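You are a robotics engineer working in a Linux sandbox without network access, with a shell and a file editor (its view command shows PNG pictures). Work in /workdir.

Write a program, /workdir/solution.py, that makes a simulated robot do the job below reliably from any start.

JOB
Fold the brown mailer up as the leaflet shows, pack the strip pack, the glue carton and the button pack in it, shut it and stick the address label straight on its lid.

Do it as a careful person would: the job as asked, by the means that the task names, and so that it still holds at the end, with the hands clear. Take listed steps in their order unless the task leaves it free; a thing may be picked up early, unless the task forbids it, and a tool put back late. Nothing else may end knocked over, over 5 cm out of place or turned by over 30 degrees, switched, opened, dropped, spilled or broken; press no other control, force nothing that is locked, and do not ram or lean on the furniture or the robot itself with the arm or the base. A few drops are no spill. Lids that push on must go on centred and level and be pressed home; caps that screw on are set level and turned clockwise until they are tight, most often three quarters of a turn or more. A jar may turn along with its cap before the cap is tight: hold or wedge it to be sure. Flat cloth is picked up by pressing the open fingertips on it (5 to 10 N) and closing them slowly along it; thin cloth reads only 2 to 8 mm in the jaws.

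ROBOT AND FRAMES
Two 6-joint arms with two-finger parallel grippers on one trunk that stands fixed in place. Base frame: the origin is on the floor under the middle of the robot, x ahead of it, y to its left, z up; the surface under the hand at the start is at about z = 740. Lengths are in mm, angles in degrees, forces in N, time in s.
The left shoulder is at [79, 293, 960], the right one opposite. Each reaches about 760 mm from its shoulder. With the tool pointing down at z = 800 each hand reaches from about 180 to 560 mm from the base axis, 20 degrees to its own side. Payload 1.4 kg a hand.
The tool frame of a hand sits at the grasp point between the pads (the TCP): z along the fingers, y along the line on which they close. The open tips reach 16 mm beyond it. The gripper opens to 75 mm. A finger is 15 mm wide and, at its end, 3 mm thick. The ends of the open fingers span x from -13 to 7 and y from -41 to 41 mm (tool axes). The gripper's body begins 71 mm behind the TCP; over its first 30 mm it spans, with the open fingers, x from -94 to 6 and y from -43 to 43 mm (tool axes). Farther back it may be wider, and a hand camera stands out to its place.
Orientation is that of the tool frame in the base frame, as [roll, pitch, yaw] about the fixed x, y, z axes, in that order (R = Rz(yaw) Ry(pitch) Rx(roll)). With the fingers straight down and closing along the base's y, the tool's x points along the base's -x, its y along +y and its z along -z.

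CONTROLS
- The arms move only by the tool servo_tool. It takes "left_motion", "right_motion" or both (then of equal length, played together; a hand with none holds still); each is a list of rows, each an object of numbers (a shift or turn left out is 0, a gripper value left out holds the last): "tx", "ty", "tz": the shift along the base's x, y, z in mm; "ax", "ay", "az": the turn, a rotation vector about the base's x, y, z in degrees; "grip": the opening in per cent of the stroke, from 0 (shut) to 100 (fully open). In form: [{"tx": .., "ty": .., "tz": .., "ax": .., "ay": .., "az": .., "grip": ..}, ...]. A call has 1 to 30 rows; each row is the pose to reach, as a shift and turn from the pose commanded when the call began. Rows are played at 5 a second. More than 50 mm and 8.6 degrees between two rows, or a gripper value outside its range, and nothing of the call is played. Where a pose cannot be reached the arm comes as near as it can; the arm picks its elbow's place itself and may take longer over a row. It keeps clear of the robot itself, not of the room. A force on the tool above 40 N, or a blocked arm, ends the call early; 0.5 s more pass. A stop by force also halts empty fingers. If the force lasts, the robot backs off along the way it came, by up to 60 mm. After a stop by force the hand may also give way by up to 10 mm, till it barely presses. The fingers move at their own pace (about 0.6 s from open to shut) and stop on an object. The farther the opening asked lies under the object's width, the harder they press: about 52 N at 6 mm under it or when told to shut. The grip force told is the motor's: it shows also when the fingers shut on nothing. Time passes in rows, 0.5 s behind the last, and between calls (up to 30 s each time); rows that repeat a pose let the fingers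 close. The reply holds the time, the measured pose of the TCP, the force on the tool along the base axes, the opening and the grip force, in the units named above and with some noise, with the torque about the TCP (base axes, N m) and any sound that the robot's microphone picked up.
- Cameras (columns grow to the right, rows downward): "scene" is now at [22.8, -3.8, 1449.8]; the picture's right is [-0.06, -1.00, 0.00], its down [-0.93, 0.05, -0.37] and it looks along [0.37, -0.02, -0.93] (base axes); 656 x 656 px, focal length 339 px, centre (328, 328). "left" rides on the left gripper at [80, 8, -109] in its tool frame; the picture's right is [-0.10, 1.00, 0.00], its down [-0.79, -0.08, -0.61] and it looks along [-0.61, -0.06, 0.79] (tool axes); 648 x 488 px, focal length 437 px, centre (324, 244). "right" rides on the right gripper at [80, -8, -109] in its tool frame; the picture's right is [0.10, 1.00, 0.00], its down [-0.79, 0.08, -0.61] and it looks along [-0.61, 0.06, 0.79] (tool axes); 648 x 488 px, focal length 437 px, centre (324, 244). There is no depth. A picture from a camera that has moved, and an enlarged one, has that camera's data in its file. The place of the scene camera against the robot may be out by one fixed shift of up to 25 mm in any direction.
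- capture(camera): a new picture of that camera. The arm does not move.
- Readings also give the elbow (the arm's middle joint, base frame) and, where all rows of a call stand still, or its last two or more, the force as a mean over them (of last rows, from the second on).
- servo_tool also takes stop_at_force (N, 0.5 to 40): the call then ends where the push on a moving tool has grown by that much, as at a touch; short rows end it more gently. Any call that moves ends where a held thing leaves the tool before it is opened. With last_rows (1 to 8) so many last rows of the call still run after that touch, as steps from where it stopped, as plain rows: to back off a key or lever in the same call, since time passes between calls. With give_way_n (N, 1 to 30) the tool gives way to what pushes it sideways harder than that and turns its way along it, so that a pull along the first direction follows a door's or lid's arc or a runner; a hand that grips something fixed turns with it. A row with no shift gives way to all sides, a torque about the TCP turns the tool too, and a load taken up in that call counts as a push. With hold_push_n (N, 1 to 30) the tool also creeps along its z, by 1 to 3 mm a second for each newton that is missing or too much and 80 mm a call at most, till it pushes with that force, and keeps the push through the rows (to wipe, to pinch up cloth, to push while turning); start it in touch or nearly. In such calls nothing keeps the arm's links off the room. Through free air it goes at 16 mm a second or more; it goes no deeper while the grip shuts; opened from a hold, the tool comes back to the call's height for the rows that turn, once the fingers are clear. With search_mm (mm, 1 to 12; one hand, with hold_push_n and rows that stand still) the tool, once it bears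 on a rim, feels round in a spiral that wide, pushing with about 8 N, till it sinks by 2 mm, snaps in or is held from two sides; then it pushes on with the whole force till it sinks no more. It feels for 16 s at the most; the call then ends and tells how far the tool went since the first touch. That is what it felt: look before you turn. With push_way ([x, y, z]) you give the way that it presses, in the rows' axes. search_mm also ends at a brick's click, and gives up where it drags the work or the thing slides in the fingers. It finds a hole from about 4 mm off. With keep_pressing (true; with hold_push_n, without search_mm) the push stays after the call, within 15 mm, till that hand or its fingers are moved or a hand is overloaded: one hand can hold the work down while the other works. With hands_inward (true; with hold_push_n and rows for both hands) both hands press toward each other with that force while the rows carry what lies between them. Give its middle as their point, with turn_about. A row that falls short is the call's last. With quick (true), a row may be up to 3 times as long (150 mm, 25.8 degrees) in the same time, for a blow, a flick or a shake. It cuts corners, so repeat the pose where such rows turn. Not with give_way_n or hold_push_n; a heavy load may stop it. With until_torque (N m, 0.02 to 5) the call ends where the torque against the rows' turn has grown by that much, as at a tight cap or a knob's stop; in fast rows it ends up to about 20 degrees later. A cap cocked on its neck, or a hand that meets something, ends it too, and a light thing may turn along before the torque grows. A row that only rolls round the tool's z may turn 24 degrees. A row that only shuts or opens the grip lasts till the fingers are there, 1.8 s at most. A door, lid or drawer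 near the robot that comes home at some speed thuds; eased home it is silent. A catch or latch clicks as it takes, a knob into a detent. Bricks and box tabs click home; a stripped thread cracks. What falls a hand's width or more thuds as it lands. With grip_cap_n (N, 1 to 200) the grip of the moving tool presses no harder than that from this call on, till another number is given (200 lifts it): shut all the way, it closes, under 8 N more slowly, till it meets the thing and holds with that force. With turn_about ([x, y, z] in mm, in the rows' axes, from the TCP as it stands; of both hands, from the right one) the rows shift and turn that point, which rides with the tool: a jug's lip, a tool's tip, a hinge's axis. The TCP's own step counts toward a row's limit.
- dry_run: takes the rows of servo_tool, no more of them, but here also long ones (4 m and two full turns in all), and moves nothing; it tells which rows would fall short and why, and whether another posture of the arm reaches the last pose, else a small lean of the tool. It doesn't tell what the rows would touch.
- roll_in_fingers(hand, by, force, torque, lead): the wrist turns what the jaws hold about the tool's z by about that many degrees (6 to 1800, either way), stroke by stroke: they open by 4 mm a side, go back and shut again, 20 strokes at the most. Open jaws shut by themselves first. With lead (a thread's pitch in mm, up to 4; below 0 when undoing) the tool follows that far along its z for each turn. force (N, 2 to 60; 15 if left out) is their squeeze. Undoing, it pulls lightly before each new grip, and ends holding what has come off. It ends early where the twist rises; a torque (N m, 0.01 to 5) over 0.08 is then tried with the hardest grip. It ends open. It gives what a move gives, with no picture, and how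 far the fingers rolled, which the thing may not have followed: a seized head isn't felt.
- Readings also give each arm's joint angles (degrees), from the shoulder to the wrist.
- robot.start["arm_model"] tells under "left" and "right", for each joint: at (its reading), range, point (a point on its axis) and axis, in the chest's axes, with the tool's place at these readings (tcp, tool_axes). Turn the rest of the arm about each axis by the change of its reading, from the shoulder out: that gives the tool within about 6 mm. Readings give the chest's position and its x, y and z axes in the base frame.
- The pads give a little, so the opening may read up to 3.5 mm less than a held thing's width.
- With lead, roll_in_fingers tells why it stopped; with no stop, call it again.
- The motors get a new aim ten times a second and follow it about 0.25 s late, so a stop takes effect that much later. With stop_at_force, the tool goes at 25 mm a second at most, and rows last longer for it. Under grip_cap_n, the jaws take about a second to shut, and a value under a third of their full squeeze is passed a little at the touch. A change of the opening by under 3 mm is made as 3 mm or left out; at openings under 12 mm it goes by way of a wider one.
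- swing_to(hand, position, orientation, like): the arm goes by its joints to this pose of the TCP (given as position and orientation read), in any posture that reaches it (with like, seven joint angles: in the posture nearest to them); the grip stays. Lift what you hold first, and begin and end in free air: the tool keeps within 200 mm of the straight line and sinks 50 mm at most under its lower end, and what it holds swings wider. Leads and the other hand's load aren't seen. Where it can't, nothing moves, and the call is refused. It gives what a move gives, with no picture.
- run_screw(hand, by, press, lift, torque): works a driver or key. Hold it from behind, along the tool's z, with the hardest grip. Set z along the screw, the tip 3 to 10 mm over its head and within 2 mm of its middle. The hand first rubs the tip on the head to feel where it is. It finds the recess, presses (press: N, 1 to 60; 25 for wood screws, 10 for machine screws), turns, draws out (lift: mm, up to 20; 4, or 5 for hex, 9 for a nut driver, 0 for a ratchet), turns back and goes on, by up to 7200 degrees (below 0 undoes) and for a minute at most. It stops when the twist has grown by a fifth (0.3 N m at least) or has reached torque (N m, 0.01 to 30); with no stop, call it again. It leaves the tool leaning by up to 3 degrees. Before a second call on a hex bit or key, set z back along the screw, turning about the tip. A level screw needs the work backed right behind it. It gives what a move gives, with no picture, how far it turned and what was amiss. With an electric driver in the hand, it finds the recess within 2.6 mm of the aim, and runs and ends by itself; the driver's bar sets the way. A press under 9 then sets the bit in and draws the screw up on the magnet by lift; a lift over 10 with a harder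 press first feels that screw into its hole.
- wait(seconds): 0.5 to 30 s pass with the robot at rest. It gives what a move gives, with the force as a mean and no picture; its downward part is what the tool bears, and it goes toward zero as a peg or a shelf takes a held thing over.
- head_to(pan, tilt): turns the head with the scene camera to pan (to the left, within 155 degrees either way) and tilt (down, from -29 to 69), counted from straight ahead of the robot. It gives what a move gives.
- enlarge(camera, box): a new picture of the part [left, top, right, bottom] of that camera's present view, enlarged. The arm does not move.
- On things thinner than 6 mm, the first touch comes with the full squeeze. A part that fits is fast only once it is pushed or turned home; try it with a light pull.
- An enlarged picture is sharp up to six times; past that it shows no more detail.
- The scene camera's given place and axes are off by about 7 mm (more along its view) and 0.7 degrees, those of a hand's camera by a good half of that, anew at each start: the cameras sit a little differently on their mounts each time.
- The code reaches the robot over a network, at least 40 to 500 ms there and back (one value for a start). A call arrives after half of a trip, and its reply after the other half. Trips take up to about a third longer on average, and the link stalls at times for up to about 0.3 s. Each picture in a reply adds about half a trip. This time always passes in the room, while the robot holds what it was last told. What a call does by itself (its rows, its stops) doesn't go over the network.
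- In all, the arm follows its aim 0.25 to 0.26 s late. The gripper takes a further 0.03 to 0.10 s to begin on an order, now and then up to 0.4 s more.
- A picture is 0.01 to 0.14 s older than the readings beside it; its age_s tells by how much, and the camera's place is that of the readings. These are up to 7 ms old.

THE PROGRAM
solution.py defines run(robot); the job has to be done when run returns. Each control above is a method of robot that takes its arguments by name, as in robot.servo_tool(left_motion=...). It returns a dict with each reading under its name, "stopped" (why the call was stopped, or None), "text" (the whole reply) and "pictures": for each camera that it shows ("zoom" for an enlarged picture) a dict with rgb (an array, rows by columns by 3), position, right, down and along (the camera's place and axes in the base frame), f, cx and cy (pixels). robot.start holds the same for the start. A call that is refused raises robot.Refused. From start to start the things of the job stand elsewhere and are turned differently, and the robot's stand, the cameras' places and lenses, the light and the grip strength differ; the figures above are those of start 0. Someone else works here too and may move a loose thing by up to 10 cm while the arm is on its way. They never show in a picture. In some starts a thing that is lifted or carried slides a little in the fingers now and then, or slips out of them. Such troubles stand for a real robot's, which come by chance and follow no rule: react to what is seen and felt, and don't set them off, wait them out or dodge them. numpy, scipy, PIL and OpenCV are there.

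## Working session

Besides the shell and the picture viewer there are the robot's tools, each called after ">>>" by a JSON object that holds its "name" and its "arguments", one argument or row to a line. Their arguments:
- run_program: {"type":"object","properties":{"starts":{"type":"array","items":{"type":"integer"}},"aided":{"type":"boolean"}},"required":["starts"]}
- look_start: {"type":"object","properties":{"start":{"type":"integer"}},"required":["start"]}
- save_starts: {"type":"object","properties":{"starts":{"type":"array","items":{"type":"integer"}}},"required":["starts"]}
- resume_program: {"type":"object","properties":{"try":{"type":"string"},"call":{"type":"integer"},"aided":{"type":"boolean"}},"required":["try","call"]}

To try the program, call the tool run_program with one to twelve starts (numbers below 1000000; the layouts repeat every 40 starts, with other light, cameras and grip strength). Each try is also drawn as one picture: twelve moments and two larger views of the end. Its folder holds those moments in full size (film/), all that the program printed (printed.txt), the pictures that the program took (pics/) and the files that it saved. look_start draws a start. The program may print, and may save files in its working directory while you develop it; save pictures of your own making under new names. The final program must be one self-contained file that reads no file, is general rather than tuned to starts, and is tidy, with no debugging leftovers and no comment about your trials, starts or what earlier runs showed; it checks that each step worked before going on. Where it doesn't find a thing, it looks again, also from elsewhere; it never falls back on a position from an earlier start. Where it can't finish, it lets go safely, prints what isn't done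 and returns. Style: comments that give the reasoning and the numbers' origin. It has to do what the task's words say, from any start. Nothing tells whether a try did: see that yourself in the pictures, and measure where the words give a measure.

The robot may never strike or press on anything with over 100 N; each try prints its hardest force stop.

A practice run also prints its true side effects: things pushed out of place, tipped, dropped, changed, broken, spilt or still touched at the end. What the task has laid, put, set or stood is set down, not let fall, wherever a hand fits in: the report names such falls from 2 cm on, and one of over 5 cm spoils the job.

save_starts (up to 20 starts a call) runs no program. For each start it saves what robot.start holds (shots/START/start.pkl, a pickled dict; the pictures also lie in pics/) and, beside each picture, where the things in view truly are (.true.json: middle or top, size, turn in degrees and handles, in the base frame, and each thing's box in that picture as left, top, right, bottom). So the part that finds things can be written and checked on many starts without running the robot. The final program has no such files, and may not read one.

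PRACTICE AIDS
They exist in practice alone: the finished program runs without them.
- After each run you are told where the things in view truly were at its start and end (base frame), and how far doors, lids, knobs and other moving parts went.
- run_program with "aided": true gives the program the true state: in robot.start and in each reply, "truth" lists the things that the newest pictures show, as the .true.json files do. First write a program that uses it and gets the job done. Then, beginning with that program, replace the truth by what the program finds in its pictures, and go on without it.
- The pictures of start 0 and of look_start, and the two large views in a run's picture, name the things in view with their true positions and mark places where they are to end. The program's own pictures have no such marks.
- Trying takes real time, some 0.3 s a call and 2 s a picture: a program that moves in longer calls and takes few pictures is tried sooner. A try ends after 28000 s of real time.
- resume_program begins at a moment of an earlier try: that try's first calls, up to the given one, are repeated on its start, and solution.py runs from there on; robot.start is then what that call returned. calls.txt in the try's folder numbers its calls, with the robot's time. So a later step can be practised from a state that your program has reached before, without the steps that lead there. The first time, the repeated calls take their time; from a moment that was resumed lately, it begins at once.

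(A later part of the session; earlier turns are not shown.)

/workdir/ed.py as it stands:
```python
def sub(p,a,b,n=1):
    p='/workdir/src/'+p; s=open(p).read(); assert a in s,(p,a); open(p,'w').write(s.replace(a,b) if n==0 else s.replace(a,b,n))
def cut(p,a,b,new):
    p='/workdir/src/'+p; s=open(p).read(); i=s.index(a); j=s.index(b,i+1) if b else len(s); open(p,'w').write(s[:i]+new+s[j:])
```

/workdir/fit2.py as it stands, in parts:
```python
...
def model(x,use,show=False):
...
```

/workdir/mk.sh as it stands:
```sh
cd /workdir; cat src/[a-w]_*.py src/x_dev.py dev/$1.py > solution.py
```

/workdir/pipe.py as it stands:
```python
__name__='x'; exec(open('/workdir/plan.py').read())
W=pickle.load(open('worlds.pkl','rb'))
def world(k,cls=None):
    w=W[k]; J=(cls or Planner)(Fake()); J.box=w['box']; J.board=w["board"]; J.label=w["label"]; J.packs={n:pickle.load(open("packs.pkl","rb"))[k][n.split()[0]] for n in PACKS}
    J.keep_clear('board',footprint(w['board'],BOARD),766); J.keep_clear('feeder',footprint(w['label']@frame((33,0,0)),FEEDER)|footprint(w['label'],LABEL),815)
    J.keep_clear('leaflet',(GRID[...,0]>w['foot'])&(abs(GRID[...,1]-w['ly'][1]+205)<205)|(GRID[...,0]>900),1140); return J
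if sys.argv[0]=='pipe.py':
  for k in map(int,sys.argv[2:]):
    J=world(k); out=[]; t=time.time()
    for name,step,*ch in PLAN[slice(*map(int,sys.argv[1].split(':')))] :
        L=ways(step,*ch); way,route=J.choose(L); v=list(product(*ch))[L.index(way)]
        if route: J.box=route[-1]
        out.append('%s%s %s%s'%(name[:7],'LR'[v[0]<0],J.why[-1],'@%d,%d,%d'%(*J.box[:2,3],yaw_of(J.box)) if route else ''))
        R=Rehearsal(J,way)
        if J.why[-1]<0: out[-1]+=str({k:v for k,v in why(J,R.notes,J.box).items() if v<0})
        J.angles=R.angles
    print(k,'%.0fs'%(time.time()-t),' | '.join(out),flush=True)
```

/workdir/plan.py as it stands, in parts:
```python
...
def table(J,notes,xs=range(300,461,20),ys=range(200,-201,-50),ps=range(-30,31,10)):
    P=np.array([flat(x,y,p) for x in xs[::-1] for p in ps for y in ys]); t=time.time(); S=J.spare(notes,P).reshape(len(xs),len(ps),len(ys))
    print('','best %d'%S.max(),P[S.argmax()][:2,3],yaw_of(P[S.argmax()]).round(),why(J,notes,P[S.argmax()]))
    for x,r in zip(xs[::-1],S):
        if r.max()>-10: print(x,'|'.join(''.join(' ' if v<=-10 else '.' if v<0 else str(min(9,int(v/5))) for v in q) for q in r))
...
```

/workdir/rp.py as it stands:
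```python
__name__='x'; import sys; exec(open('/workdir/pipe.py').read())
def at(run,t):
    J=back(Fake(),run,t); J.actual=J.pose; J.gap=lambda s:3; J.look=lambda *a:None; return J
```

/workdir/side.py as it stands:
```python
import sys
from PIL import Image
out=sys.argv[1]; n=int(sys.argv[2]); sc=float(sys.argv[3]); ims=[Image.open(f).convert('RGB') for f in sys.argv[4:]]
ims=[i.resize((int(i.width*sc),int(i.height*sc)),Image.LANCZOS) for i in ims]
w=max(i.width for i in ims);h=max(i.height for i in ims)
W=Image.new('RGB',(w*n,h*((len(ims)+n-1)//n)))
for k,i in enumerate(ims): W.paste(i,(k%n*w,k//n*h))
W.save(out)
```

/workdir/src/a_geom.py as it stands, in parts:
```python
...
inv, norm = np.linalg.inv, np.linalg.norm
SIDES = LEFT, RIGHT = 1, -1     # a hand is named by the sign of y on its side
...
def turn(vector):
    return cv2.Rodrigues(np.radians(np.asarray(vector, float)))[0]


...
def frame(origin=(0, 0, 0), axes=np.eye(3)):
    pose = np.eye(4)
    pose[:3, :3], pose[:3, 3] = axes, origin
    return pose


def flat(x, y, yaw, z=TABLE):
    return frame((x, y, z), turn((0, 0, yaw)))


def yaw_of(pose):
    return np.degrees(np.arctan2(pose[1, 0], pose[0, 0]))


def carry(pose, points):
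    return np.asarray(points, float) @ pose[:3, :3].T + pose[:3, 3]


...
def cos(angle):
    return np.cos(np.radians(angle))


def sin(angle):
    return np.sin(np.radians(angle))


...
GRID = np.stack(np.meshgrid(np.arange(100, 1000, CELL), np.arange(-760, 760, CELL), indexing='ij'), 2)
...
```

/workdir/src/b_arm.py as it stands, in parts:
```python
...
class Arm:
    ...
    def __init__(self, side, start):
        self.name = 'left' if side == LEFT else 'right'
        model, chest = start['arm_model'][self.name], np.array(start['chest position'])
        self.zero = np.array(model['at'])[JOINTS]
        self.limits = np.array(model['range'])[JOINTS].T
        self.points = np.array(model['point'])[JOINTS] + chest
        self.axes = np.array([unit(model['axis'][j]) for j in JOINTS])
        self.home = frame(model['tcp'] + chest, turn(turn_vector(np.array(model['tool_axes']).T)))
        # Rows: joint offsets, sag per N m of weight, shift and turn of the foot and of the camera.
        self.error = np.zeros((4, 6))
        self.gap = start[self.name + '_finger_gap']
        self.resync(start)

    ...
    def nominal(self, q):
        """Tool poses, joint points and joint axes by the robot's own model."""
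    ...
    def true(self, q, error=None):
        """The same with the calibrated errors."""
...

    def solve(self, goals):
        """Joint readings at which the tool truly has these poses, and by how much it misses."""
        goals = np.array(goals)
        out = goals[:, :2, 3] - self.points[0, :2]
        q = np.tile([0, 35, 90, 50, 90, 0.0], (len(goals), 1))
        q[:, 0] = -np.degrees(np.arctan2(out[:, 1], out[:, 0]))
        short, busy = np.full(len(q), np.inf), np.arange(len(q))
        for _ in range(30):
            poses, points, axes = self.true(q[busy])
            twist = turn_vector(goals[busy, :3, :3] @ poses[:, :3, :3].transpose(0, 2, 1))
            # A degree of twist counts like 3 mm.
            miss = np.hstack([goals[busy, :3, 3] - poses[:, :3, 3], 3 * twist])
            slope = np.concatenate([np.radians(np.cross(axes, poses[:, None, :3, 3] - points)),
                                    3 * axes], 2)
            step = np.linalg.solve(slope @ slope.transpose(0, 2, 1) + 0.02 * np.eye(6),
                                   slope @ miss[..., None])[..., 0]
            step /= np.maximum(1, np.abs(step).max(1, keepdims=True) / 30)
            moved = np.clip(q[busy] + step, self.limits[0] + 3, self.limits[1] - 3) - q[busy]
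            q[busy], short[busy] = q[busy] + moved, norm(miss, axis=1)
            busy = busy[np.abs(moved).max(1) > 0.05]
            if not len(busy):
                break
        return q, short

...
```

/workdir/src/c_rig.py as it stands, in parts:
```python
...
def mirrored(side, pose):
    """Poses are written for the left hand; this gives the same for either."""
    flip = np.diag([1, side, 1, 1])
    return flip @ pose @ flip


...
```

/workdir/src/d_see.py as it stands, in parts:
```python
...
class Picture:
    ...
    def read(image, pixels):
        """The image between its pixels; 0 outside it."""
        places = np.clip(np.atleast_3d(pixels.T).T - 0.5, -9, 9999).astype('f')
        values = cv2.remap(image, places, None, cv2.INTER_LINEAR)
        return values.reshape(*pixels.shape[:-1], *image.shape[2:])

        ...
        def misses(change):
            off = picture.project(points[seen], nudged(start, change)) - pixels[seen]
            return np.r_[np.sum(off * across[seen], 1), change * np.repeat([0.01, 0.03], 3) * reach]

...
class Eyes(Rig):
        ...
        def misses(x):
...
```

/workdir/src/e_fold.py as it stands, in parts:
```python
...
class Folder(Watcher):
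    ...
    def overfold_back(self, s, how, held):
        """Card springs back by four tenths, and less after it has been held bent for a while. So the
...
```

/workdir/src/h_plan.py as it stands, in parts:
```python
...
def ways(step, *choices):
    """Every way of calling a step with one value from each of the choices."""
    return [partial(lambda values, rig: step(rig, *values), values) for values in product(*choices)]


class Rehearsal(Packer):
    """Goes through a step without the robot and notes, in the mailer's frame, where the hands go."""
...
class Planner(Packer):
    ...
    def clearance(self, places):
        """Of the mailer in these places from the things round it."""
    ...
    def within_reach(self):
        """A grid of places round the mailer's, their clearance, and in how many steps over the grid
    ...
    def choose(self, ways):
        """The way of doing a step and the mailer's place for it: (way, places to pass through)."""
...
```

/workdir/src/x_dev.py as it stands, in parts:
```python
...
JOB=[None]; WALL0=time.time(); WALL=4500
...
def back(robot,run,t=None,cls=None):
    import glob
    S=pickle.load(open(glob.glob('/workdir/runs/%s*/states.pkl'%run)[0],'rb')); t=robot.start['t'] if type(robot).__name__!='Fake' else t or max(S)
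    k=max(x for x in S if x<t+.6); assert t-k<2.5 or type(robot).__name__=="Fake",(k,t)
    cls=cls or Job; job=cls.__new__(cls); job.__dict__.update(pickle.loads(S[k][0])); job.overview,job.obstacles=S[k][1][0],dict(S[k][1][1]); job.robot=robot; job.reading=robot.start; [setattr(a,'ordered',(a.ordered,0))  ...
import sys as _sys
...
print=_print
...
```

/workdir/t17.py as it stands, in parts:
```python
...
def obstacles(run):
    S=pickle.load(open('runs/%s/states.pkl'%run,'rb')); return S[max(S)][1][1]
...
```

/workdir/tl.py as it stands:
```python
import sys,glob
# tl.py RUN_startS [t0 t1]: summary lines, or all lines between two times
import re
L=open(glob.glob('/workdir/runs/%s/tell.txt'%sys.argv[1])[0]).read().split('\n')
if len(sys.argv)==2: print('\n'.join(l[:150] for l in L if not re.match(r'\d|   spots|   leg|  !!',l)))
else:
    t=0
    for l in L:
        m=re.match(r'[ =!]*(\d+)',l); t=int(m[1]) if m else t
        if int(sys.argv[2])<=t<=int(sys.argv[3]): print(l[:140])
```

```bash
cd /workdir; echo 40; python3 tl.py 103_start40 | tail -16;  python3 tl.py 103_start40 1290 1440; echo 41; python3 tl.py 103_start41 | tail -14; python3 tl.py 103_start41 1745 1820;  python3 tl.py 103_start43 1527 1650
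```

```text
40
Packing the glue carton: an arm was stopped on its way
    1311.9 stopped in row 11 (left hand): the arm was blocked (forearm on something ou [[0, 4, 4, 11, 0, 0], [0, 0, 1, -1, 0, 1], [-1, 0, -1], [0, 1, 
   1324 [457.  13. -14.]   
== 1324.5 Packing the glue carton ('glue carton', -5, np.int64(20)) (9,)
Packing the glue carton: the pack has caught on something
    1346.9  [[0, 7, 2, 2, 0, 1], [0, -1, -1, -1, -1, 0], [-6, 3, 21], [0, 0, -1]] []
   1358 [409.  51. -16.] tuck=39  mis[139.   0.]
   shift (1, (55, 42)) 35
   1392 [380.  46.  11.]   tuck:38/48 
   shift (1, (30, 0)) 36
   1425 [330. -25.  32.] tuck=45  
== 1424.6 Packing the glue carton ('glue carton', -5, 17) (-17, 13)
Packing the glue carton: the left arm has no free way
    1424.6  [[1, -1, 1, -1, 1, 1], [0, 0, 0, -1, -1, 0], [5, 4, 2], [0, 0, 0]] []
   1428 [330. -26.  32.]   
FAILED Failed('Packing the glue carton did not work') [2327, 2191, 2140, 436]
1292 over pack [-2.4 -2.   0.3]
1294 at pack [-2.5 -2.3  2.7]
1297 gripped 29.0 [ 0.6 -1.5  2.4]
1299 lifted 29.0 36N [-2.1 -2.8 -7. ]
1301 lifted 29.0 36N [ 0.6 -1.9 -5.2]
1305 above 29.0 [-6.   1.8 -1.4]
1308 low 29.0 [ 44.8 -14.3  41.2] box[450.2  16.1 -12.8   3. ] lid=2
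  !! 1311.9 stopped in row 11 (left hand): the arm was blocked (forearm on something outside); the commanded pose is now t
Packing the glue carton: an arm was stopped on its way
    1311.9 stopped in row 11 (left hand): the arm was blocked (forearm on something ou [[0, 4, 4, 11, 0, 0], [0, 0, 1, -1, 0, 1], [-1, 0, -1
   1324 [457.  13. -14.]   
== 1324.5 Packing the glue carton ('glue carton', -5, np.int64(20)) (9,)
1338 above 29.0 [-4.4  3.5 -4.2] box[450.   16.1 -12.9   0. ]
1342 low 29.0 [ 47.7 -13.3  45.2] box[450.   16.1 -12.9   2. ]
1347 down 29.0 [ 41.8 -20.1  48.7] box[446.6  18.  -13.1   0. ] front=86 back=86
Packing the glue carton: the pack has caught on something
    1346.9  [[0, 7, 2, 2, 0, 1], [0, -1, -1, -1, -1, 0], [-6, 3, 21], [0, 0, -1]] []
   1358 [409.  51. -16.] tuck=39  mis[139.   0.]
  !! 1372.4 heard: thud
1376 gripped 2.4 [-2.1  1.8 -1.8] box[400.   54.8 -15.    0. ] front=89 Linn=97 Ltop=83 back=89 lid=-1
   shift (1, (55, 42)) 35
   1392 [380.  46.  11.]   tuck:38/48 
   leg [378.7  51.1  11.8] [379.5  46.1  11. ]
1406 gripped 2.4 [-0.9  2.5 -1.6] box[372.1  48.   11.9   0. ] Rinn=86 Rtop=93
   shift (1, (30, 0)) 36
   1425 [330. -25.  32.] tuck=45  
   leg [328.7 -23.9  31.8] [330.  -25.4  31.5]
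== 1424.6 Packing the glue carton ('glue carton', -5, 17) (-17, 13)
Packing the glue carton: the left arm has no free way
    1424.6  [[1, -1, 1, -1, 1, 1], [0, 0, 0, -1, -1, 0], [5, 4, 2], [0, 0, 0]] []
   1428 [330. -26.  32.]   
FAILED Failed('Packing the glue carton did not work') [2327, 2191, 2140, 436]
41
   shift (1, (30, 0)) 61
   1498 [400.   6.   4.]   
== 1497.6 Folding ('wing', 1) (1, (55, 42), 22) (-129, 38)
   1548 [398.   7.   4.] Lwin=102  
   shift (1, (30, 0)) 62
   1582 [407.   5.  -4.]   
== 1582.1 Folding ('wing', -1) (-1, (45, 15), 22) (0, 49)
   1630 [406.   5.  -3.] Rwin=83  
== 1630.1 Folding tuck (-1, (55, 42), 55) (21,)
   1683 [405.   5.  -3.] tuck=43  
== 1682.9 Shutting the lid (1, 10, -10, 25) (45,)
   1743 [358.  30. -11.] lid=6 tuck=60  
== 1743.1 Shutting the lid (-1, 10, -10, 25) (41,)
FAILED Failed('the mailer is not to be made out') [2327, 2198, 2151, 2313, 1129, 436]
1763 on wall [-0.6 -0.9  5.5] box[362.   26.9 -11.3   0. ] Lwin=96 lid=6 tuck=59
1764 hold [-1.3  0.5 -0.3] F26 Ltop=80 Linn=100
1772 touch [-1.3 -2.2  1.1] F24
1774 12 68 lag [-4.4 -2.2 -0.5] off [ 2.5 -3.5  6. ]  F24 tuck=72 lid=11
1775 18 76 lag [-4.8 -2.1 -1.5] off [-0.4 -4.7  5.1]  F24 tuck=80 lid=16
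1776 24 84 lag [-4.8 -2.2  0.9] off [-3.2 -6.   5.6]  F23 tuck=93 lid=20
1777 30 93 lag [-3.6 -3.4  0.1] off [-5.4 -8.1  5.7]  F23 tuck=102 Rwin=82
  !! 1779.5 stopped in row 3 (right hand): the held thing left the tool; the commanded pose is now the measured one
1781 36 101 lag [-22.1  -1.1  -8.7] off [-18.7  -8.7   0.4]  F25 lid=10
1782 42 110 lag [-19.5  -0.6 -16.5] off [-20.   -9.1  -9.5]  F26 tuck=104 lid=14
1783 42 110 lag [-18.9  -0.2 -15.8] off [-20.   -9.2 -19. ]  F25
1785 clamped 65.1 6.2 [35.2 -9.5 12.2] F26 tuck=110 lid=19
1787 lid 50 gap 64.9 [31.  -4.8 15.5] F26 tuck=113 lid=28 Rwin=85
1788 lid 59 gap 65.1 [29.1 -5.2 17.3] F26 lid=36 Rwin=88
1789 lid 68 gap 65.1 [27.4 -5.1 20.9] F27 lid=45
1791 opened [39.9  0.6 21.5] F26 lid=32 tuck=69
1794 alone [39.1  1.5 22.3] box[360.   27.  -12.2   0. ]
1796 down [43.8 11.3 39.5] box[354.2  34.1 -14.8   0. ] tuck=79
1797 pressed [42.  11.  37.3]
1800 off [ 5.1 -1.6 -2.8] box[308.   38.2 -12.8   0. ] tuck=66 lid=19
FAILED Failed('the mailer is not to be made out') [2327, 2198, 2151, 2313, 1129, 436]
   1528 [434. 128.   5.] tuck=42  
== 1527.7 Shutting the lid (1, 10, -10, 25) (39,)
1544 on wall [2.6 0.1 6.8]
1545 hold [ 1.  -0.4 -0.8] F24 Rtop=95
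1555 touch [-1.3  0.1 -3.2] F25
1557 8 53 lag [-0.2 -1.3  0.4] off [ 1.4 -0.8  6.3]  F24 tuck=52 lid=11 back=91
1558 14 64 lag [-2.2 -1.7 -1. ] off [ 0.1 -1.8  5.7]  F24 tuck=65 lid=16
1559 21 76 lag [-2.4 -1.5 -2. ] off [-1.3 -2.7  4.5]  F23 tuck=75 lid=22
1560 28 87 lag [-10.7  -1.3  -6.9] off [-7.8 -3.5  0.4]  F22 tuck=93
  !! 1562.5 stopped in row 3 (left hand): the held thing left the tool; the commanded pose is now the measured one
1564 35 98 lag [-17.2   1.8  -1.4] off [-18.1  -2.5  -0.5]  F26 box[437.6 124.4   5.5   0. ] tuck=55 Rinn=86 lid=16
1565 42 110 lag [-18.4   1.5 -10.4] off [-20.   -1.6  -6.7]  F25 tuck=52 lid=22
1566 42 110 lag [-19.5   1.5  -8.9] off [-20.   -0.7 -12.1]  F27 tuck=54
1568 clamped 55.5 10.6 [44.2  0.6 16.6] F25 tuck=58 lid=19
1569 lid 50 gap 54.7 [41.4 -1.3 23.8] F24 lid=24 tuck=62
1570 lid 59 gap 55.5 [36.1 -1.5 27.9] F25 lid=34 tuck=60 Lwin=88
1572 lid 68 gap 55.5 [31.8 -0.5 30.9] F25 lid=43
1573 opened [38.1 -5.6 23. ] F26 lid=35 tuck=55
1576 alone [37.2 -7.  24. ] box[436.1 123.5   5.7   0. ]
1578 down [ 52.4 -10.8  41. ] box[435.1 121.8   6.8   3. ] lid=39 tuck=68
1579 pressed [53.7 -9.9 35.8] box[436.  121.7   6.4   5. ] lid=43
1582 off [ 4.5  3.7 -1.5] box[388.9 127.2   7.    0. ] tuck=55 lid=22
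   1592 [405. 166.  18.] lid=14 tuck=47 Lwin=89  
== 1591.9 Shutting the lid (1, 10, -10, 15) (18,)
1607 on wall [ 1.6 -0.5  9.2] box[410.  162.5  17.8   0. ] lid=17
1608 hold [ 0.6 -1.2  2.3] F25
1616 touch [-0.6  0.9  1.2] F25 tuck=48
1617 18 57 lag [-0.6 -1.1 -1.9] off [ 1.4 -2.   1.9]  F24 tuck=53 lid=22
1618 23 67 lag [ 0.2 -1.4  4.4] off [ 1.5 -2.9  4.5]  F25 tuck=69 lid=26
1620 27 78 lag [ 0.1 -2.2  3. ] off [ 1.6 -4.1  6.3]  F25 tuck=77 lid=30
1621 32 88 lag [-0.8 -2.   0.4] off [ 1.1 -5.4  6.6]  F24 tuck=87 lid=34
1622 37 99 lag [-0.8 -1.6 -2.7] off [ 0.6 -6.3  4.9]  F24 tuck=95 lid=37
1623 42 110 lag [-0.3 -0.9 -1.9] off [ 0.5 -6.9  3.8]  F24 tuck=106 lid=40
1624 42 110 lag [-0.7 -0.9 -0.4] off [ 0.1 -7.4  3.5]  F24
1627 clamped 52.1 4.5 [ 3.1  8.  -3.3] F24 tuck=114
1629 lid 50 gap 45.2 [3.5 5.6 2.1] F23 lid=50
1630 lid 59 gap 44.8 [2.7 5.4 2.1] F25 lid=59
1631 lid 68 gap 44.5 [2.2 6.5 1.9] F25 lid=68
1633 opened [14.2 -1.1  5.6] F24 tuck=104 lid=62 front=89
1635 alone [10.1 -1.2  4.1] box[408.3 160.7  17.4   0. ]
1637 down [ 2.4  3.4 -1.1] box[402.9 164.9  16.6   0. ] tuck=89 lid=91
1639 pressed [ 2.4  4.2 -2.8]
1642 off [4.5 0.9 0.7] Ltop=90
   1648 [398. 168.  17.] lid=93 tuck=88  
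Laying the label on: the hands cannot reach the mailer to slide it
    1648.0  [[-1, -1, 1, 1, -1, 0], [-1, -1, 1, 1, 1, -1], [6, 2, 1], [5, 0, 2]] []
```

```bash
cd /workdir; cat > t37.py <<'E'
exec(open('/workdir/rp.py').read())
for run,t in (('103_start60',373),('103_start52',372)):
    J=at(run,t); print(run,J.box[:2,3],J.angles['back'],J.table_edge)
    P,cl,st=J.within_reach(); print('reach x',P[np.isfinite(st)][:,0,3].max())
    for v in product(SIDES,[(186,10,-32)],[(24,17)]):
        n=Rehearsal(J,lambda r:Folder.overfold_back(r,*v)).notes
        for pl in ((360,74,2),(380,50,2),(400,50,0),(400,0,0),(380,90,0),(400,90,0)):
            B=flat(*pl); print(v[0],pl,why(J,n,B),int(J.clearance(B[None])[0]))
E
python3 t37.py; ls runs/103_start40/film runs/103_start40/pics | head -60; grep -n "" runs/103_start66/calls.txt | tail -4 | cut -c1-600
```

```text
103_start60 [360.2  73.8] 38.19861858273526 8.0
reach x 400.15830293513426
1 (360, 74, 2) {'joints': -38, 'commanded plate': 8, 'arm': 13} 28
1 (380, 50, 2) {'joints': -16, 'commanded plate': 11, 'arm': 15} 8
1 (400, 50, 0) {'joints': -18, 'arm': 15} 0
1 (400, 0, 0) {'joints': 14, 'arm': 18} 0
1 (380, 90, 0) {'joints': -79, 'board': 14, 'commanded plate': 16, 'arm': 12} 4
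1 (400, 90, 0) {'joints': -73, 'board': 8, 'arm': 13} 0
-1 (360, 74, 2) {'feeder': -30, 'commanded plate': 9} 28
-1 (380, 50, 2) {'feeder': -30, 'commanded plate': 18} 8
-1 (400, 50, 0) {'feeder': -30} 0
-1 (400, 0, 0) {'feeder': -30} 0
-1 (380, 90, 0) {'feeder': -14, 'commanded plate': 11} 4
-1 (400, 90, 0) {'feeder': -14} 0
103_start52 [370. 152.] 38.06667470609677 8.0
reach x 420.0182160905619
1 (360, 74, 2) {'joints': -29, 'commanded plate': 2, 'arm': 13} 0
1 (380, 50, 2) {'joints': 0, 'commanded plate': 11, 'arm': 16} 0
1 (400, 50, 0) {'joints': -12, 'arm': 16} 0
1 (400, 0, 0) {'arm': 19} 0
1 (380, 90, 0) {'joints': -71, 'arm': 13} 8
1 (400, 90, 0) {'joints': -66, 'board': 17, 'arm': 14} 0
-1 (360, 74, 2) {'joints': -356, 'plate': -55, 'feeder': -30, 'commanded plate': -63} 0
-1 (380, 50, 2) {'feeder': -30} 0
-1 (400, 50, 0) {'feeder': -30} 0
-1 (400, 0, 0) {'feeder': -30} 0
-1 (380, 90, 0) {'joints': -371, 'plate': -55, 'feeder': -30, 'commanded plate': -63} 8
-1 (400, 90, 0) {'feeder': -30} 0
runs/103_start40/film:
00_0s.png
01_44s.png
02_81s.png
03_150s.png
04_227s.png
05_317s.png
06_464s.png
07_662s.png
08_862s.png
09_1083s.png
10_1269s.png
11_1430s.png

runs/103_start40/pics:
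000_left.json
000_left.png
000_right.json
000_right.png
000_scene.json
000_scene.png
007_scene.json
007_scene.png
008_zoom.json
008_zoom.png
012_left.json
012_left.png
016_left.json
016_left.png
020_left.json
020_left.png
024_left.json
024_left.png
028_left.json
028_left.png
032_left.json
032_left.png
036_left.json
036_left.png
040_left.json
040_left.png
044_left.json
044_left.png
048_left.json
048_left.png
055_right.json
055_right.png
059_right.json
059_right.png
063_right.json
063_right.png
067_right.json
067_right.png
070_right.json
070_right.png
075_right.json
075_right.png
079_right.json
079_right.png
082_right.json
665:665 1576.2 s enlarge
666:666 1582.3 s servo_tool
667:667 1583.5 s servo_tool
668:668 1584.5 s servo_tool
```

```bash
cd /workdir; cat > t38.py <<'E'
exec(open('/workdir/rp.py').read())
np.set_printoptions(precision=2)
J=world(0)
for s in SIDES:
    a=J.arms[s]; print(a.limits)
    for q in ([0,0,0,0,90,0],[0,0,90,0,90,0],[0,20,90,10,90,0],[10,0,90,0,60,30]):
        P,p,ax=a.nominal(q); print(q); print(np.c_[p[0],ax[0]]); print(P[0][:3]); print('W in tool',carry(inv(P[0]),p[0,4]),carry(inv(P[0]),p[0,5]))
    break
E
python3 t38.py; cat dry.py
```

```text
[[-148.  -88.    2.  -88.    2. -118.]
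 [ 173.  118.  175.   88.  178.  118.]]
[0, 0, 0, 0, 90, 0]
[[  59.9   300.    919.2     0.      0.     -1.  ]
 [  79.91  299.98  960.1     0.      1.      0.  ]
 [  79.89  299.95 1224.11    0.      1.      0.  ]
 [  19.89  299.95 1469.1     0.      1.     -0.  ]
 [ -19.66  299.98 1543.12   -1.      0.     -0.  ]
 [  19.88  300.02 1578.41    0.      0.     -1.  ]]
[[   1.      0.     -0.     63.83]
 [  -0.      1.     -0.    300.05]
 [   0.      0.      1.   1709.38]]
W in tool [ -83.5    -0.07 -166.25] [ -43.96   -0.03 -130.96]
[0, 0, 90, 0, 90, 0]
[[  59.9   300.    919.2     0.      0.     -1.  ]
 [  79.91  299.98  960.1     0.      1.      0.  ]
 [  79.89  299.95 1224.11    0.      1.      0.  ]
 [ 324.88  299.93 1284.1     0.      1.      0.  ]
 [ 398.9   299.95 1323.65   -0.      0.      1.  ]
 [ 434.19  299.99 1284.11   -1.      0.     -0.  ]]
[[   0.      0.      1.    565.15]
 [   0.      1.     -0.    300.01]
 [  -1.      0.      0.   1240.16]]
W in tool [ -83.5    -0.07 -166.25] [ -43.96   -0.03 -130.96]
[0, 20, 90, 10, 90, 0]
[[  59.9   300.    919.2     0.      0.     -1.  ]
 [  79.91  299.98  960.1     0.      1.      0.  ]
 [ 170.18  299.95 1208.2     0.      1.     -0.  ]
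 [ 420.93  299.92 1180.78    0.      1.     -0.  ]
 [ 504.8   299.94 1178.02    0.5    -0.      0.87]
 [ 515.59  299.98 1126.13   -0.87    0.      0.5 ]]
[[  -0.5     0.      0.87  607.03]
 [   0.      1.     -0.    300.  ]
 [  -0.87    0.     -0.5  1022.59]]
W in tool [ -83.5    -0.07 -166.25] [ -43.96   -0.03 -130.96]
[10, 0, 90, 0, 60, 30]
[[  59.9   300.    919.2     0.      0.     -1.  ]
 [  79.61  296.51  960.1     0.17    0.98    0.  ]
 [  79.57  296.48 1224.11    0.17    0.98    0.  ]
 [ 320.84  253.92 1284.1     0.17    0.98    0.  ]
 [ 393.74  241.08 1323.65   -0.      0.      1.  ]
 [ 420.8   218.43 1284.11   -0.77    0.64   -0.  ]]
[[  -0.32    0.56    0.77  507.  ]
 [  -0.38    0.66   -0.64  117.43]
 [  -0.87   -0.5     0.   1246.03]]
W in tool [ -78.19  -19.84 -166.25] [ -43.96   -0.03 -130.96]
import os,sys; os.chdir('/workdir')
exec(open('solution.py').read())
keep=lambda job:None
class Fake:
    fake=1
    def __init__(s): s.start=pickle.load(open('shots/36/start.pkl','rb'))
    def servo_tool(s,**k): return dict(s.start,truth=[],stopped=None,text='')
    def wait(s,**k): return s.start
    swing_to=servo_tool
    Refused=KeyError
def watch(job,limit=8):
    job.actual=lambda s:job.arms[s].pose()
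    play=job.play; log=[]
    for arm in job.arms.values():
        def order(q,f,arm=arm,o=arm.order):
            p=o(q,f); log.append(arm.ordered); return p
        arm.order=order
    def where(): return ([0]+[f.lineno for f in __import__('traceback').extract_stack() if f.name not in('follow','line','slide','stroke','<module>','hold','let_go','where','play2','stay','travel','reach','park')])[-1]
    def play2(side,q,gap=None,force=(0,0,0),miss=None):
        if not np.isscalar(side): return play(side,q,gap,force)
        q=np.array(q); A=job.arms[side]; B=job.arms[-side]; g=A.gap if gap is None else np.max(gap); del log[:]
        play(side,q,gap,force); c=np.array(log)
        r=job.room(side,q,g); aim=B.aim; B.aim=B.ordered; rc=job.room(side,c,g); B.aim=aim
        r['ARM']=rc['arm']; r['PLATE']=rc['plate']; L=A.limits; m=np.minimum(c-L[0],L[1]-c)
        w={short(k):'%d@%d'%(v.min(),v.argmin()) for k,v in r.items() if v.min()<{'ARM':30,'PLATE':25,'arm':12,'plate':15,'table':-3}.get(k,limit if k in SHOW else 0) and k not in HIDE}
        bad=miss is not None and miss.max()>2
        if bad or m.min()<1.5 or w: print(where(),'LR'[side<0],len(q),'MISS %.0f@%d'%(miss.max(),miss.argmax()) if bad else '','J%d=%.0f@%d'%(m.min(0).argmin()+1,m.min(),m.min(1).argmin()) if m.min()<1.5 else '',w)
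    def follow(side,poses,gap=None,force=(0,0,0)):
        q,miss=job.arms[side].solve(poses); play2(side,q,gap,force,miss)
    job.follow=follow; job.play=play2
SHOW=[]; HIDE=[]
def draw(job,size=330):
    out=[]; M=job.box; balls=[(a.balls(a.aim,a.gap)[0][0],a.balls(a.aim,a.gap)[1]) for a in job.arms.values()]
    for ax,sg in (((1,0),(-1,-1)),((0,2),(1,-1)),((1,2),(-1,-1))):
        im=np.full((size,size,3),255,'u1'); c=M[:3,3]+[20,0,150]; k=size/560
        pr=lambda P:((np.asarray(P)-c)[...,ax]*sg*k+size/2)
        for col,(C,r) in zip([(200,60,60),(60,60,200)],balls):
            for p,rr in zip(pr(C),r): cv2.circle(im,tuple((p*8).astype(int).tolist()),int(rr*k*8),col,1,cv2.LINE_AA,3)
        for n,F in panel_frames(M,job.angles).items():
            P=PANELS[n][3]; cv2.polylines(im,[(pr(carry(F,np.c_[P,np.full(len(P),1.4)]))*8).astype('i4')],True,(0,110,0),1,cv2.LINE_AA,3)
        out.append(im)
    return np.hstack(out)
def fake(x=365,y=-1,psi=6.8,cls=None):
    job=(cls or Folder)(Fake()); job.box=flat(x,y,psi); watch(job); job.park(1,-1); return job

def near(job,side,limit=25,**angles):
    a={TNI.get(k,k):v for k,v in angles.items()}; A=job.arms[side]
    return {short(k):int(v[0]) for k,v in job.room(side,[A.aim],A.gap,a).items() if v[0]<limit and k not in('table','floor')}
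TNI={short(k):k for k in PANELS}
Fake.enlarge=Fake.capture=Fake.head_to=lambda s,**k: s.start
```

```bash
cd /workdir; python3 - <<'E'
exec(open('/workdir/ed.py').read())
sub('b_arm.py','''    def solve(self, goals):
        """Joint readings at which the tool truly has these poses, and by how much it misses."""
        goals = np.array(goals)
        out = goals[:, :2, 3] - self.points[0, :2]
        q = np.tile([0, 35, 90, 50, 90, 0.0], (len(goals), 1))
        q[:, 0] = -np.degrees(np.arctan2(out[:, 1], out[:, 0]))
        short, busy = np.full(len(q), np.inf), np.arange(len(q))
        for _ in range(30):
''','''    def roughly(self, goals):
        """Joint angles for these poses in closed form: the wrist lies in the arm's upright plane,
        in which the second to fourth joints turn. The lengths are those of the arm's model."""
        x, y, z = (goals[:, :3] @ (-44, 0, -166.3, 1) - (*self.points[0, :2], self.points[1, 2])).T
        out = np.c_[x, y, 0 * z] / np.hypot(x, y)[:, None]
        ahead, aside, up = np.einsum('kpi,pij->kpj', [out, np.cross((0, 0, 1), out), 0 * out + (0, 0, 1)], goals[:, :3, :3])
        pitch = np.pi + np.arctan2(-ahead[:, 2], -up[:, 2])
        rolled = np.cos(pitch)[:, None] * ahead - np.sin(pitch)[:, None] * up
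        # Height and distance from the shoulder as a complex number.
        wrist = z + 1j * (np.hypot(x, y) - 20) - 74 * np.exp(1j * pitch)
        elbow = np.arccos(np.clip((np.abs(wrist) ** 2 - 264 ** 2 - 252.2 ** 2) / (2 * 264 * 252.2), -0.99, 0.99))
        shoulder = np.angle(wrist / (264 + 252.2 * np.exp(1j * elbow)))
        elbow += np.arctan2(60, 245)
        return np.degrees(np.c_[-np.arctan2(y, x), shoulder, elbow, pitch - shoulder - elbow,
                                np.arccos(-aside[:, 2]), np.arctan2(rolled[:, 1], rolled[:, 0])])

    def solve(self, goals):
        """Joint readings at which the tool truly has these poses, and by how much it misses."""
        goals = np.array(goals)
        q = np.clip(self.roughly(goals) - self.error[0], *self.limits)
        short, busy = np.full(len(q), np.inf), np.arange(len(q))
        for _ in range(10):
''')
E
sh mk.sh f1; cat > t38.py <<'E'
exec(open('/workdir/rp.py').read())
np.set_printoptions(precision=2)
J=at('103_start52',372)
for s in SIDES:
    a=J.arms[s]; q=np.random.default_rng(0).uniform([-60,-30,30,-80,10,-110],[80,80,160,80,170,110],(2000,6)); P=a.nominal(q)[0]
    ok=(P[:,2,3]>700)&(P[:,0,3]>200); q=q[ok]; P=P[ok]
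    print(len(q),np.percentile(np.abs(a.roughly(P)-q).max(1),[50,90,99,100]))
    P=a.true(q)[0]; t=time.time(); r,m=a.solve(P); print(time.time()-t,np.percentile(np.abs(r-q).max(1),[50,90,99,100]),np.percentile(m,[50,90,99,100]))
J=at('103_start66',372); J.obstacles={}; J.angles={'back':38,'front':18}
for how in ((186,10,-24),(186,10,-32),(186,10,-45),(200,10,-45)):
  print(how); table(J,Rehearsal(J,lambda r:Folder.overfold_back(r,1,how,(24,17))).notes,xs=range(320,461,20))
E
python3 t38.py
```

```text
1346 [  0.05   0.12 360.03 360.22]
0.10660195350646973 [  0.     0.     0.02 171.56] [  0.05   0.15   0.25 207.43]
1346 [135.17 200.18 359.98 360.05]
0.2824702262878418 [  0.   206.29 223.25 224.93] [   0.14  532.94  936.21 1112.88]
(186, 10, -24)
 best 24 [ 380. -100.] -10.0 {}
460          |         |         |    0321 |   221100|         |         
440          |         |         |    13211|   321100|         |         
420          |         |         |    13211|   321100|         |         
400          |         |      43 |    23221|   20....|         |         
380          |         |     .432|    33221|   .     |         |         
360          |         |     0221|    30000|         |         |         
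340          |         |     ... |    0....|         |         |         
(186, 10, -32)
 best 20 [420.   0.] 0.0 {}
460          |         |         |    .320 |  0221100|         |         
440          |         |         |    43211|  0321100|         |         
420          |         |         |    43211|  0311100|         |         
400          |         |      3  |    33221|  0000000|         |         
380          |         |     2332|    32221|    ...  |         |         
360          |         |     2221|    10000|         |         |         
340          |         |     ... |     ..  |         |         |         
(186, 10, -45)
 best 9 [440. -50.] 10.0 {'wrist': 9, 'commanded plate': 10, 'arm': 15, 'commanded arm': 11}
460          |         |         |         |  .111100|         |         
440          |         |         |     011 |  0011100|         |         
420          |         |         |    .0111|  .000000|         |         
400          |         |         |   ..0111|         |         |         
380          |         |      .0 |   ......|         |         |         
360          |         |     ...1|         |         |         |         
340          |         |      .. |         |         |         |         
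(200, 10, -45)
 best 11 [ 440. -100.] 0.0 {'joints': 16, 'wrist': 12, 'arm': 11, 'commanded arm': 11}
460          |         |         |         |   111100|         |         
440          |         |         |     02  |  0111100|         |         
420          |         |         |    .011.|   ......|         |         
400          |         |         |    .0111|         |         |         
360          |         |     ... |         |         |         |         
```

```bash
cd /workdir; python3 - <<'E'
exec(open('/workdir/ed.py').read())
sub('b_arm.py','''        x, y, z = (goals[:, :3] @ (-44, 0, -166.3, 1) - (*self.points[0, :2], self.points[1, 2])).T
''','''        goals = mirrored(self.side, frame(-np.r_[self.points[0, :2], self.points[1, 2]]) @ goals)
        x, y, z = (goals[:, :3] @ (-44, 0, -166.3, 1)).T
''')
sub('b_arm.py',"""        self.name = 'left' if side == LEFT else 'right'
""","""        self.side, self.name = side, 'left' if side == LEFT else 'right'
""")
sub('x_dev.py',"job.told={}; JOB[0]=job","[setattr(a,'side',s) for s,a in job.arms.items()]; job.told={}; JOB[0]=job")
E
sh mk.sh f1; cat > t38.py <<'E'
exec(open('/workdir/rp.py').read())
np.set_printoptions(precision=2)
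J=at('103_start52',372)
for s in SIDES:
    a=J.arms[s]; q=np.random.default_rng(0).uniform([-60,-30,30,-80,10,-110],[80,80,160,80,170,110],(2000,6)); P=a.nominal(q)[0]
    ok=(P[:,2,3]>700)&(P[:,0,3]>200); q=q[ok]; P=P[ok]
    print(len(q),np.percentile(np.abs(a.roughly(P)-q).max(1),[50,90,99,100]))
    P=a.true(q)[0]; t=time.time(); r,m=a.solve(P); print(time.time()-t,np.percentile(np.abs(r-q).max(1),[50,90,99,100]),np.percentile(m,[50,90,99,100]))
for run in('103_start52','103_start60'):
    J=at(run,373); t=time.time(); w,r=J.choose(ways(Folder.overfold_back, SIDES, [(186, 10, -24), (186, 10, -32)], [(24, 17)])); print(w.args,J.why,r[-1][:2,3],yaw_of(r[-1]),time.time()-t)
E
python3 t38.py
```

```text
1346 [  0.05   0.12 360.03 360.22]
0.10249662399291992 [  0.     0.     0.02 171.56] [  0.05   0.15   0.25 207.43]
1346 [  0.02   0.04 359.98 360.05]
0.11289668083190918 [  0.     0.     0.02 181.34] [  0.01   0.18   0.37 534.6 ]Traceback (most recent call last):
  File "/workdir/t38.py", line 10, in <module>
    J=at(run,373); t=time.time(); w,r=J.choose(ways(Folder.overfold_back, SIDES, [(186, 10, -24), (186, 10, -32)], [(24, 17)])); print(w.args,J.why,r[-1][:2,3],yaw_of(r[-1]),time.time()-t)
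                                                                                                                                                    ~^^^^
IndexError: list index out of range
```

```bash
cd /workdir; cat > t37.py <<'E'
exec(open('/workdir/rp.py').read())
for run,t in (('103_start60',373),('103_start52',372)):
    J=at(run,t); print(run,J.box[:2,3],J.angles['back'],J.table_edge, 'leaflet',GRID[(J.obstacles['leaflet'][0]==0)&(abs(GRID[...,1]-100)<200),0].min())
    P,cl,st=J.within_reach(); ok=np.isfinite(st); Q=P[ok]; c=cl[ok]; Y=np.array([yaw_of(q) for q in Q])
    for x in range(420,330,-20):
        print(x,'|'.join(''.join((lambda m:' ' if not m.any() else str(min(9,int(c[m].max()/5))))((abs(Q[:,0,3]-x)<6)&(abs(Q[:,1,3]-y)<8)&(abs(Y-p)<2.1)) for y in range(250,-1,-25)) for p in range(-30,31,10)))
    for v in product([-1],[(186,10,-24)],[(24,17)]):
        n=Rehearsal(J,lambda r:Folder.overfold_back(r,*v)).notes
        for pl in ((380,130,0),(380,160,0),(380,190,0),(380,130,-10),(380,160,-10),(380,160,10),(400,160,10)):
            B=flat(*pl); print(v[0],pl,why(J,n,B),int(J.clearance(B[None])[0]))
E
python3 t37.py;  python3 side.py v/m.png 2 1 runs/103_start52/pics/007_scene.png runs/103_start60/pics/007_scene.png
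```

```text
103_start60 [360.2  73.8] 38.19861858273526 8.0 leaflet 716.0
420            |           |           |           |           |           |           
400            |           |           |           |           |           |           
380      444   |      2222 |           |           |           |           |      343  
360      587   |     55653 |    24442  |   44445   |    3444   |     445   |      483  
340     27982  |    289942 | 244588843 |  258887   |    4888   |     686   |     2583  
-1 (380, 130, 0) {'commanded plate': 11} 4
-1 (380, 160, 0) {'commanded plate': 11} 4
-1 (380, 190, 0) {'commanded plate': 11} 4
-1 (380, 130, -10) {'joints': 17, 'plate': 6, 'commanded plate': -8} 4
-1 (380, 160, -10) {'plate': 6, 'commanded plate': -8} 0
-1 (380, 160, 10) {} 0
-1 (400, 160, 10) {} 0
103_start52 [370. 152.] 38.06667470609677 8.0 leaflet 724.0
420            |           |           |           |           |           |           
400            |           |           |           |           |           |     43    
380      52    |     3322  |     33    |  44433    |  44333    |   2444    |     44    
360     352    |    3774   |  245773   | 288776    |  47775    |    386    |     45    
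340    2563    |   24983   |345789954  | 499997    |  28997    |     87    |     56    
-1 (380, 130, 0) {'feeder': -14, 'commanded plate': 17} 16
-1 (380, 160, 0) {'feeder': 11, 'commanded plate': 17} 20
-1 (380, 190, 0) {'commanded plate': 18} 20
-1 (380, 130, -10) {'plate': 7, 'feeder': -11, 'commanded plate': -3} 16
-1 (380, 160, -10) {'plate': 7, 'feeder': 16, 'commanded plate': -3} 5
-1 (380, 160, 10) {'feeder': 14} 16
-1 (400, 160, 10) {'feeder': 16} 0
```

View /workdir/v/m.png

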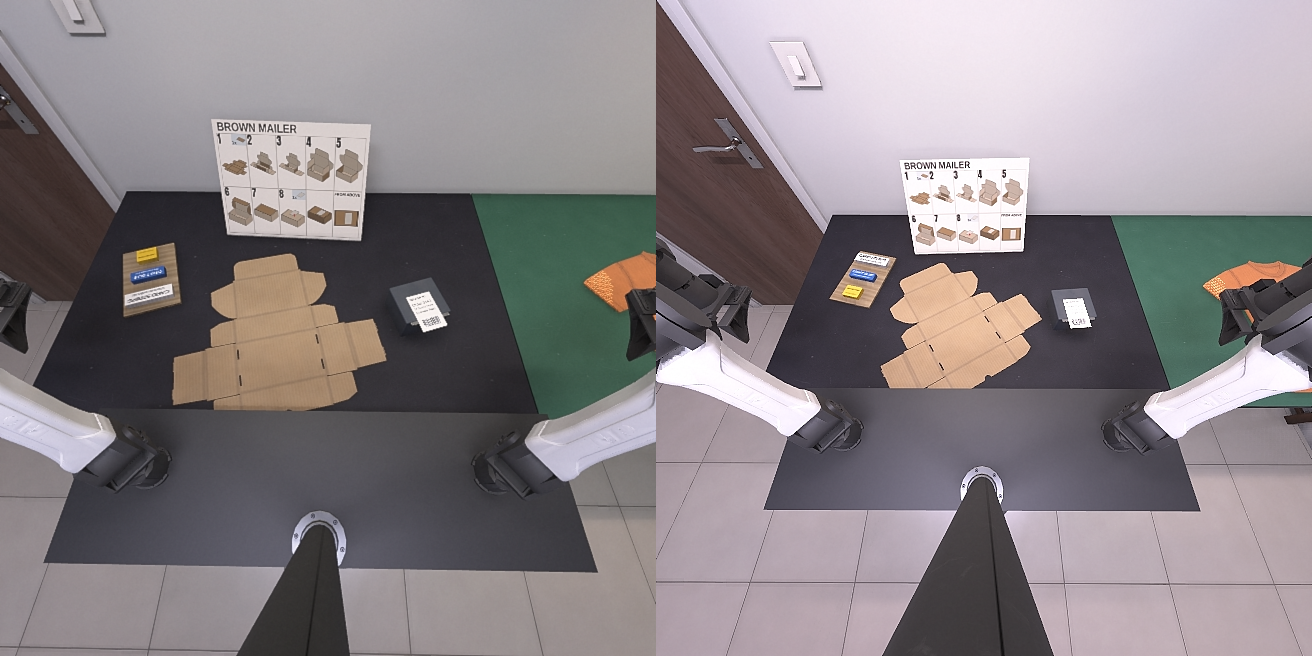

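```bash
cd /workdir; python3 tl.py 103_start43 1335 1371; python3 tl.py 103_start43 1445 1480;  python3 tl.py 103_start41 1595 1631; python3 tl.py 103_start41 1515 1549; python3 tl.py 103_start40 1180 1292 | cut -c1-120; grep -n "13[0-5][0-9]\.. s \(enl\|cap\)" runs/103_start40/calls.txt
```

```text
1340 behind [-4.3  1.7 -7.5] F17
1341 load 1.5 [-0.8  3.2 -6.7] F18 Lwin=14
1342 load 1.9 [-1.   4.3 -6.7] F17 Lwin=38 front=91
1344 load 2.1 [-1.6  1.3 -5.6] F16 Lwin=70
1345 load 2.1 [-2.3 -0.2 -4.7] F17 Lwin=91
1347 load 2.3 [-0.   0.8 -0.8] F16 Lwin=110
1348 load 1.8 [3.6 0.8 1.6] F16 Lwin=129 lid=-0
1351 gap 6.8 [-0.1  3.1  1.2] F16 Lwin=172 lid=3
1355 opened [ 0.3  1.4 -5.4] F16 Lwin=82 Linn=93
1357 off [ 0.7 -0.7 -5.3] F17
   1370 [402. -20.   0.] Lwin=83  
1447 behind [-2.2 -1.2 -0.2] F15
1448 load 1.6 [ 0.3 -2.9 -8.8] F17 Rwin=14
1450 load 2.1 [ 0.2 -4.9 -9.9] F17 Rwin=39 front=91 Rinn=87
1451 load 1.9 [-3.1  0.1 -5.7] F16 Rwin=75
1452 load 1.8 [-0.2  0.4  1.5] F15 Rwin=95
1454 load 1.3 [3.  0.6 3.8] F17 Rwin=115
1455 load 2.0 [-1.4 -3.  -1.7] F16 Rwin=128 lid=0
1458 gap 6.5 [-3.1 -3.8  0.3] F18 Rwin=172 lid=2
1462 opened [-0.  -2.3 -7.6] F18 Rwin=100
1464 off [-1.5  0.4 -8. ] F17
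   1479 [436. 128.   5.] Rwin=100  
== 1479.1 Folding tuck (-1, (55, 42), 40) (23,)
1600 behind [-5.5 -0.3 -6.8] F18
1602 load 1.4 [-1.1 -1.7 -4.6] F18 Rwin=13
1603 load 2.0 [ 1.2 -4.2 -4.7] F17 box[410.6   1.5  -3.4   2. ] Rwin=35
1605 load 2.0 [-2.  -0.6 -2.9] F17 Rwin=73
1606 load 1.7 [-3.5  1.2 -2.8] F19 box[410.6   1.5  -3.4   0. ] Rwin=95
1607 load 2.3 [-2.7 -0.8 -1.7] F17 Rwin=112
1608 load 2.0 [1.8 0.  1.7] F17 Rwin=132 lid=-0
1612 gap 7.1 [-2.2 -2.4  1.6] F18 Rwin=172 lid=2 Rtop=93
1616 opened [ 0.3 -1.5 -3.1] F17 Rwin=80
1617 off [ 2.1  0.2 -4.7] F17
   1630 [406.   5.  -3.] Rwin=83  
== 1630.1 Folding tuck (-1, (55, 42), 55) (21,)
1516 behind [-5.2  0.3 -5.3] F17
1518 load 1.6 [ 0.2  2.  -5.4] F16 Lwin=12
1520 load 2.1 [-0.2  4.7 -6.1] F17 Lwin=36
1521 load 2.1 [-1.9  0.5 -4.2] F15 Lwin=70
1522 load 1.9 [-2.4 -0.9 -1.9] F16 Lwin=93 lid=3
1524 load 2.4 [-0.9  1.2 -0.1] F17 Lwin=110 lid=1
1526 load 1.9 [3.8 0.8 3.4] F17 Lwin=130 lid=-1
1529 gap 6.3 [-2.6  3.6  0.2] F16 Lwin=172 lid=2
1533 opened [ 0.4  2.1 -5.1] F17 Lwin=100
1534 off [-0.5  1.2 -6.3] F17
   1548 [398.   7.   4.] Lwin=102  
1180 v122 z102 [ 1.7 10.3  3.2] F14 Rtop=35 Rout=78 Rfe=89
1183 v70 z97 [-2.1  4.7 -4.8] F14 Rtop=63 Rinn=7 Rout=90 Rbe=90
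1185 v62 z56 [-4.2  1.  -2.7] F14 Rtop=100 Rinn=20
1188 v78 z21 [-10.6  -0.4  -6.6] F15 Rinn=62
1190 v98 z14 [-8.   4.2  2.3] F15 box[449.3  20.3 -14.7   0. ] Rinn=103 Rtop=71
1198 gap 8.8 26N [-4.4  3.3  4.2] box[452.6  21.9 -14.1   1. ] Rinn=107 Rtop=73
  !! 1200.4 heard: click, click
1200 pressed [-11.8  -1.3  -4.9] box[452.6  21.4 -14.3   5. ] Rinn=85 Rtop=95
1204 open [-1.2 -1.4  2.3] box[450.   16.6 -12.8   0. ]
1206 out [-0.8  0.9 -4.5]
   1218 [457.  13. -14.] Rout=90 Rtop=81 Rinn=99  
== 1217.6 Packing the strip pack ('strip pack', -21, 17) (24,)
1238 over pack [-0.5  1.5  1.2]
1240 at pack [-1.4  1.   3.4]
1243 gripped 34.6 [-1.   1.   2.6]
1245 lifted 34.6 35N [ -3.5  -1.2 -10. ]
1247 lifted 34.6 35N [-1.9 -0.9 -9.8]
1253 above 34.6 [-8.8  4.7 -8. ]
1256 low 34.6 [-3.2  1.8 -0. ]
1259 down 34.6 [-2.9  2.   2.8]
1264 off [-0.3  2.9 -7.8]
   1270 [457.  13. -14.]   
   packed strip pack [ 12.1  50.8 -60.2  65.6]
    strip pack ([484.0, 13.0, 751.0], [125.0, 36.0, 16.0], -102.0, 0, [743.0, 759.0])
== 1270.5 Packing the glue carton ('glue carton', -5, 17) (11,)
1292 over pack [-2.4 -2.   0.3]
498:498 1325.0 s enlarge
499:499 1325.8 s enlarge
510:510 1358.7 s enlarge
511:511 1359.5 s enlarge
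```

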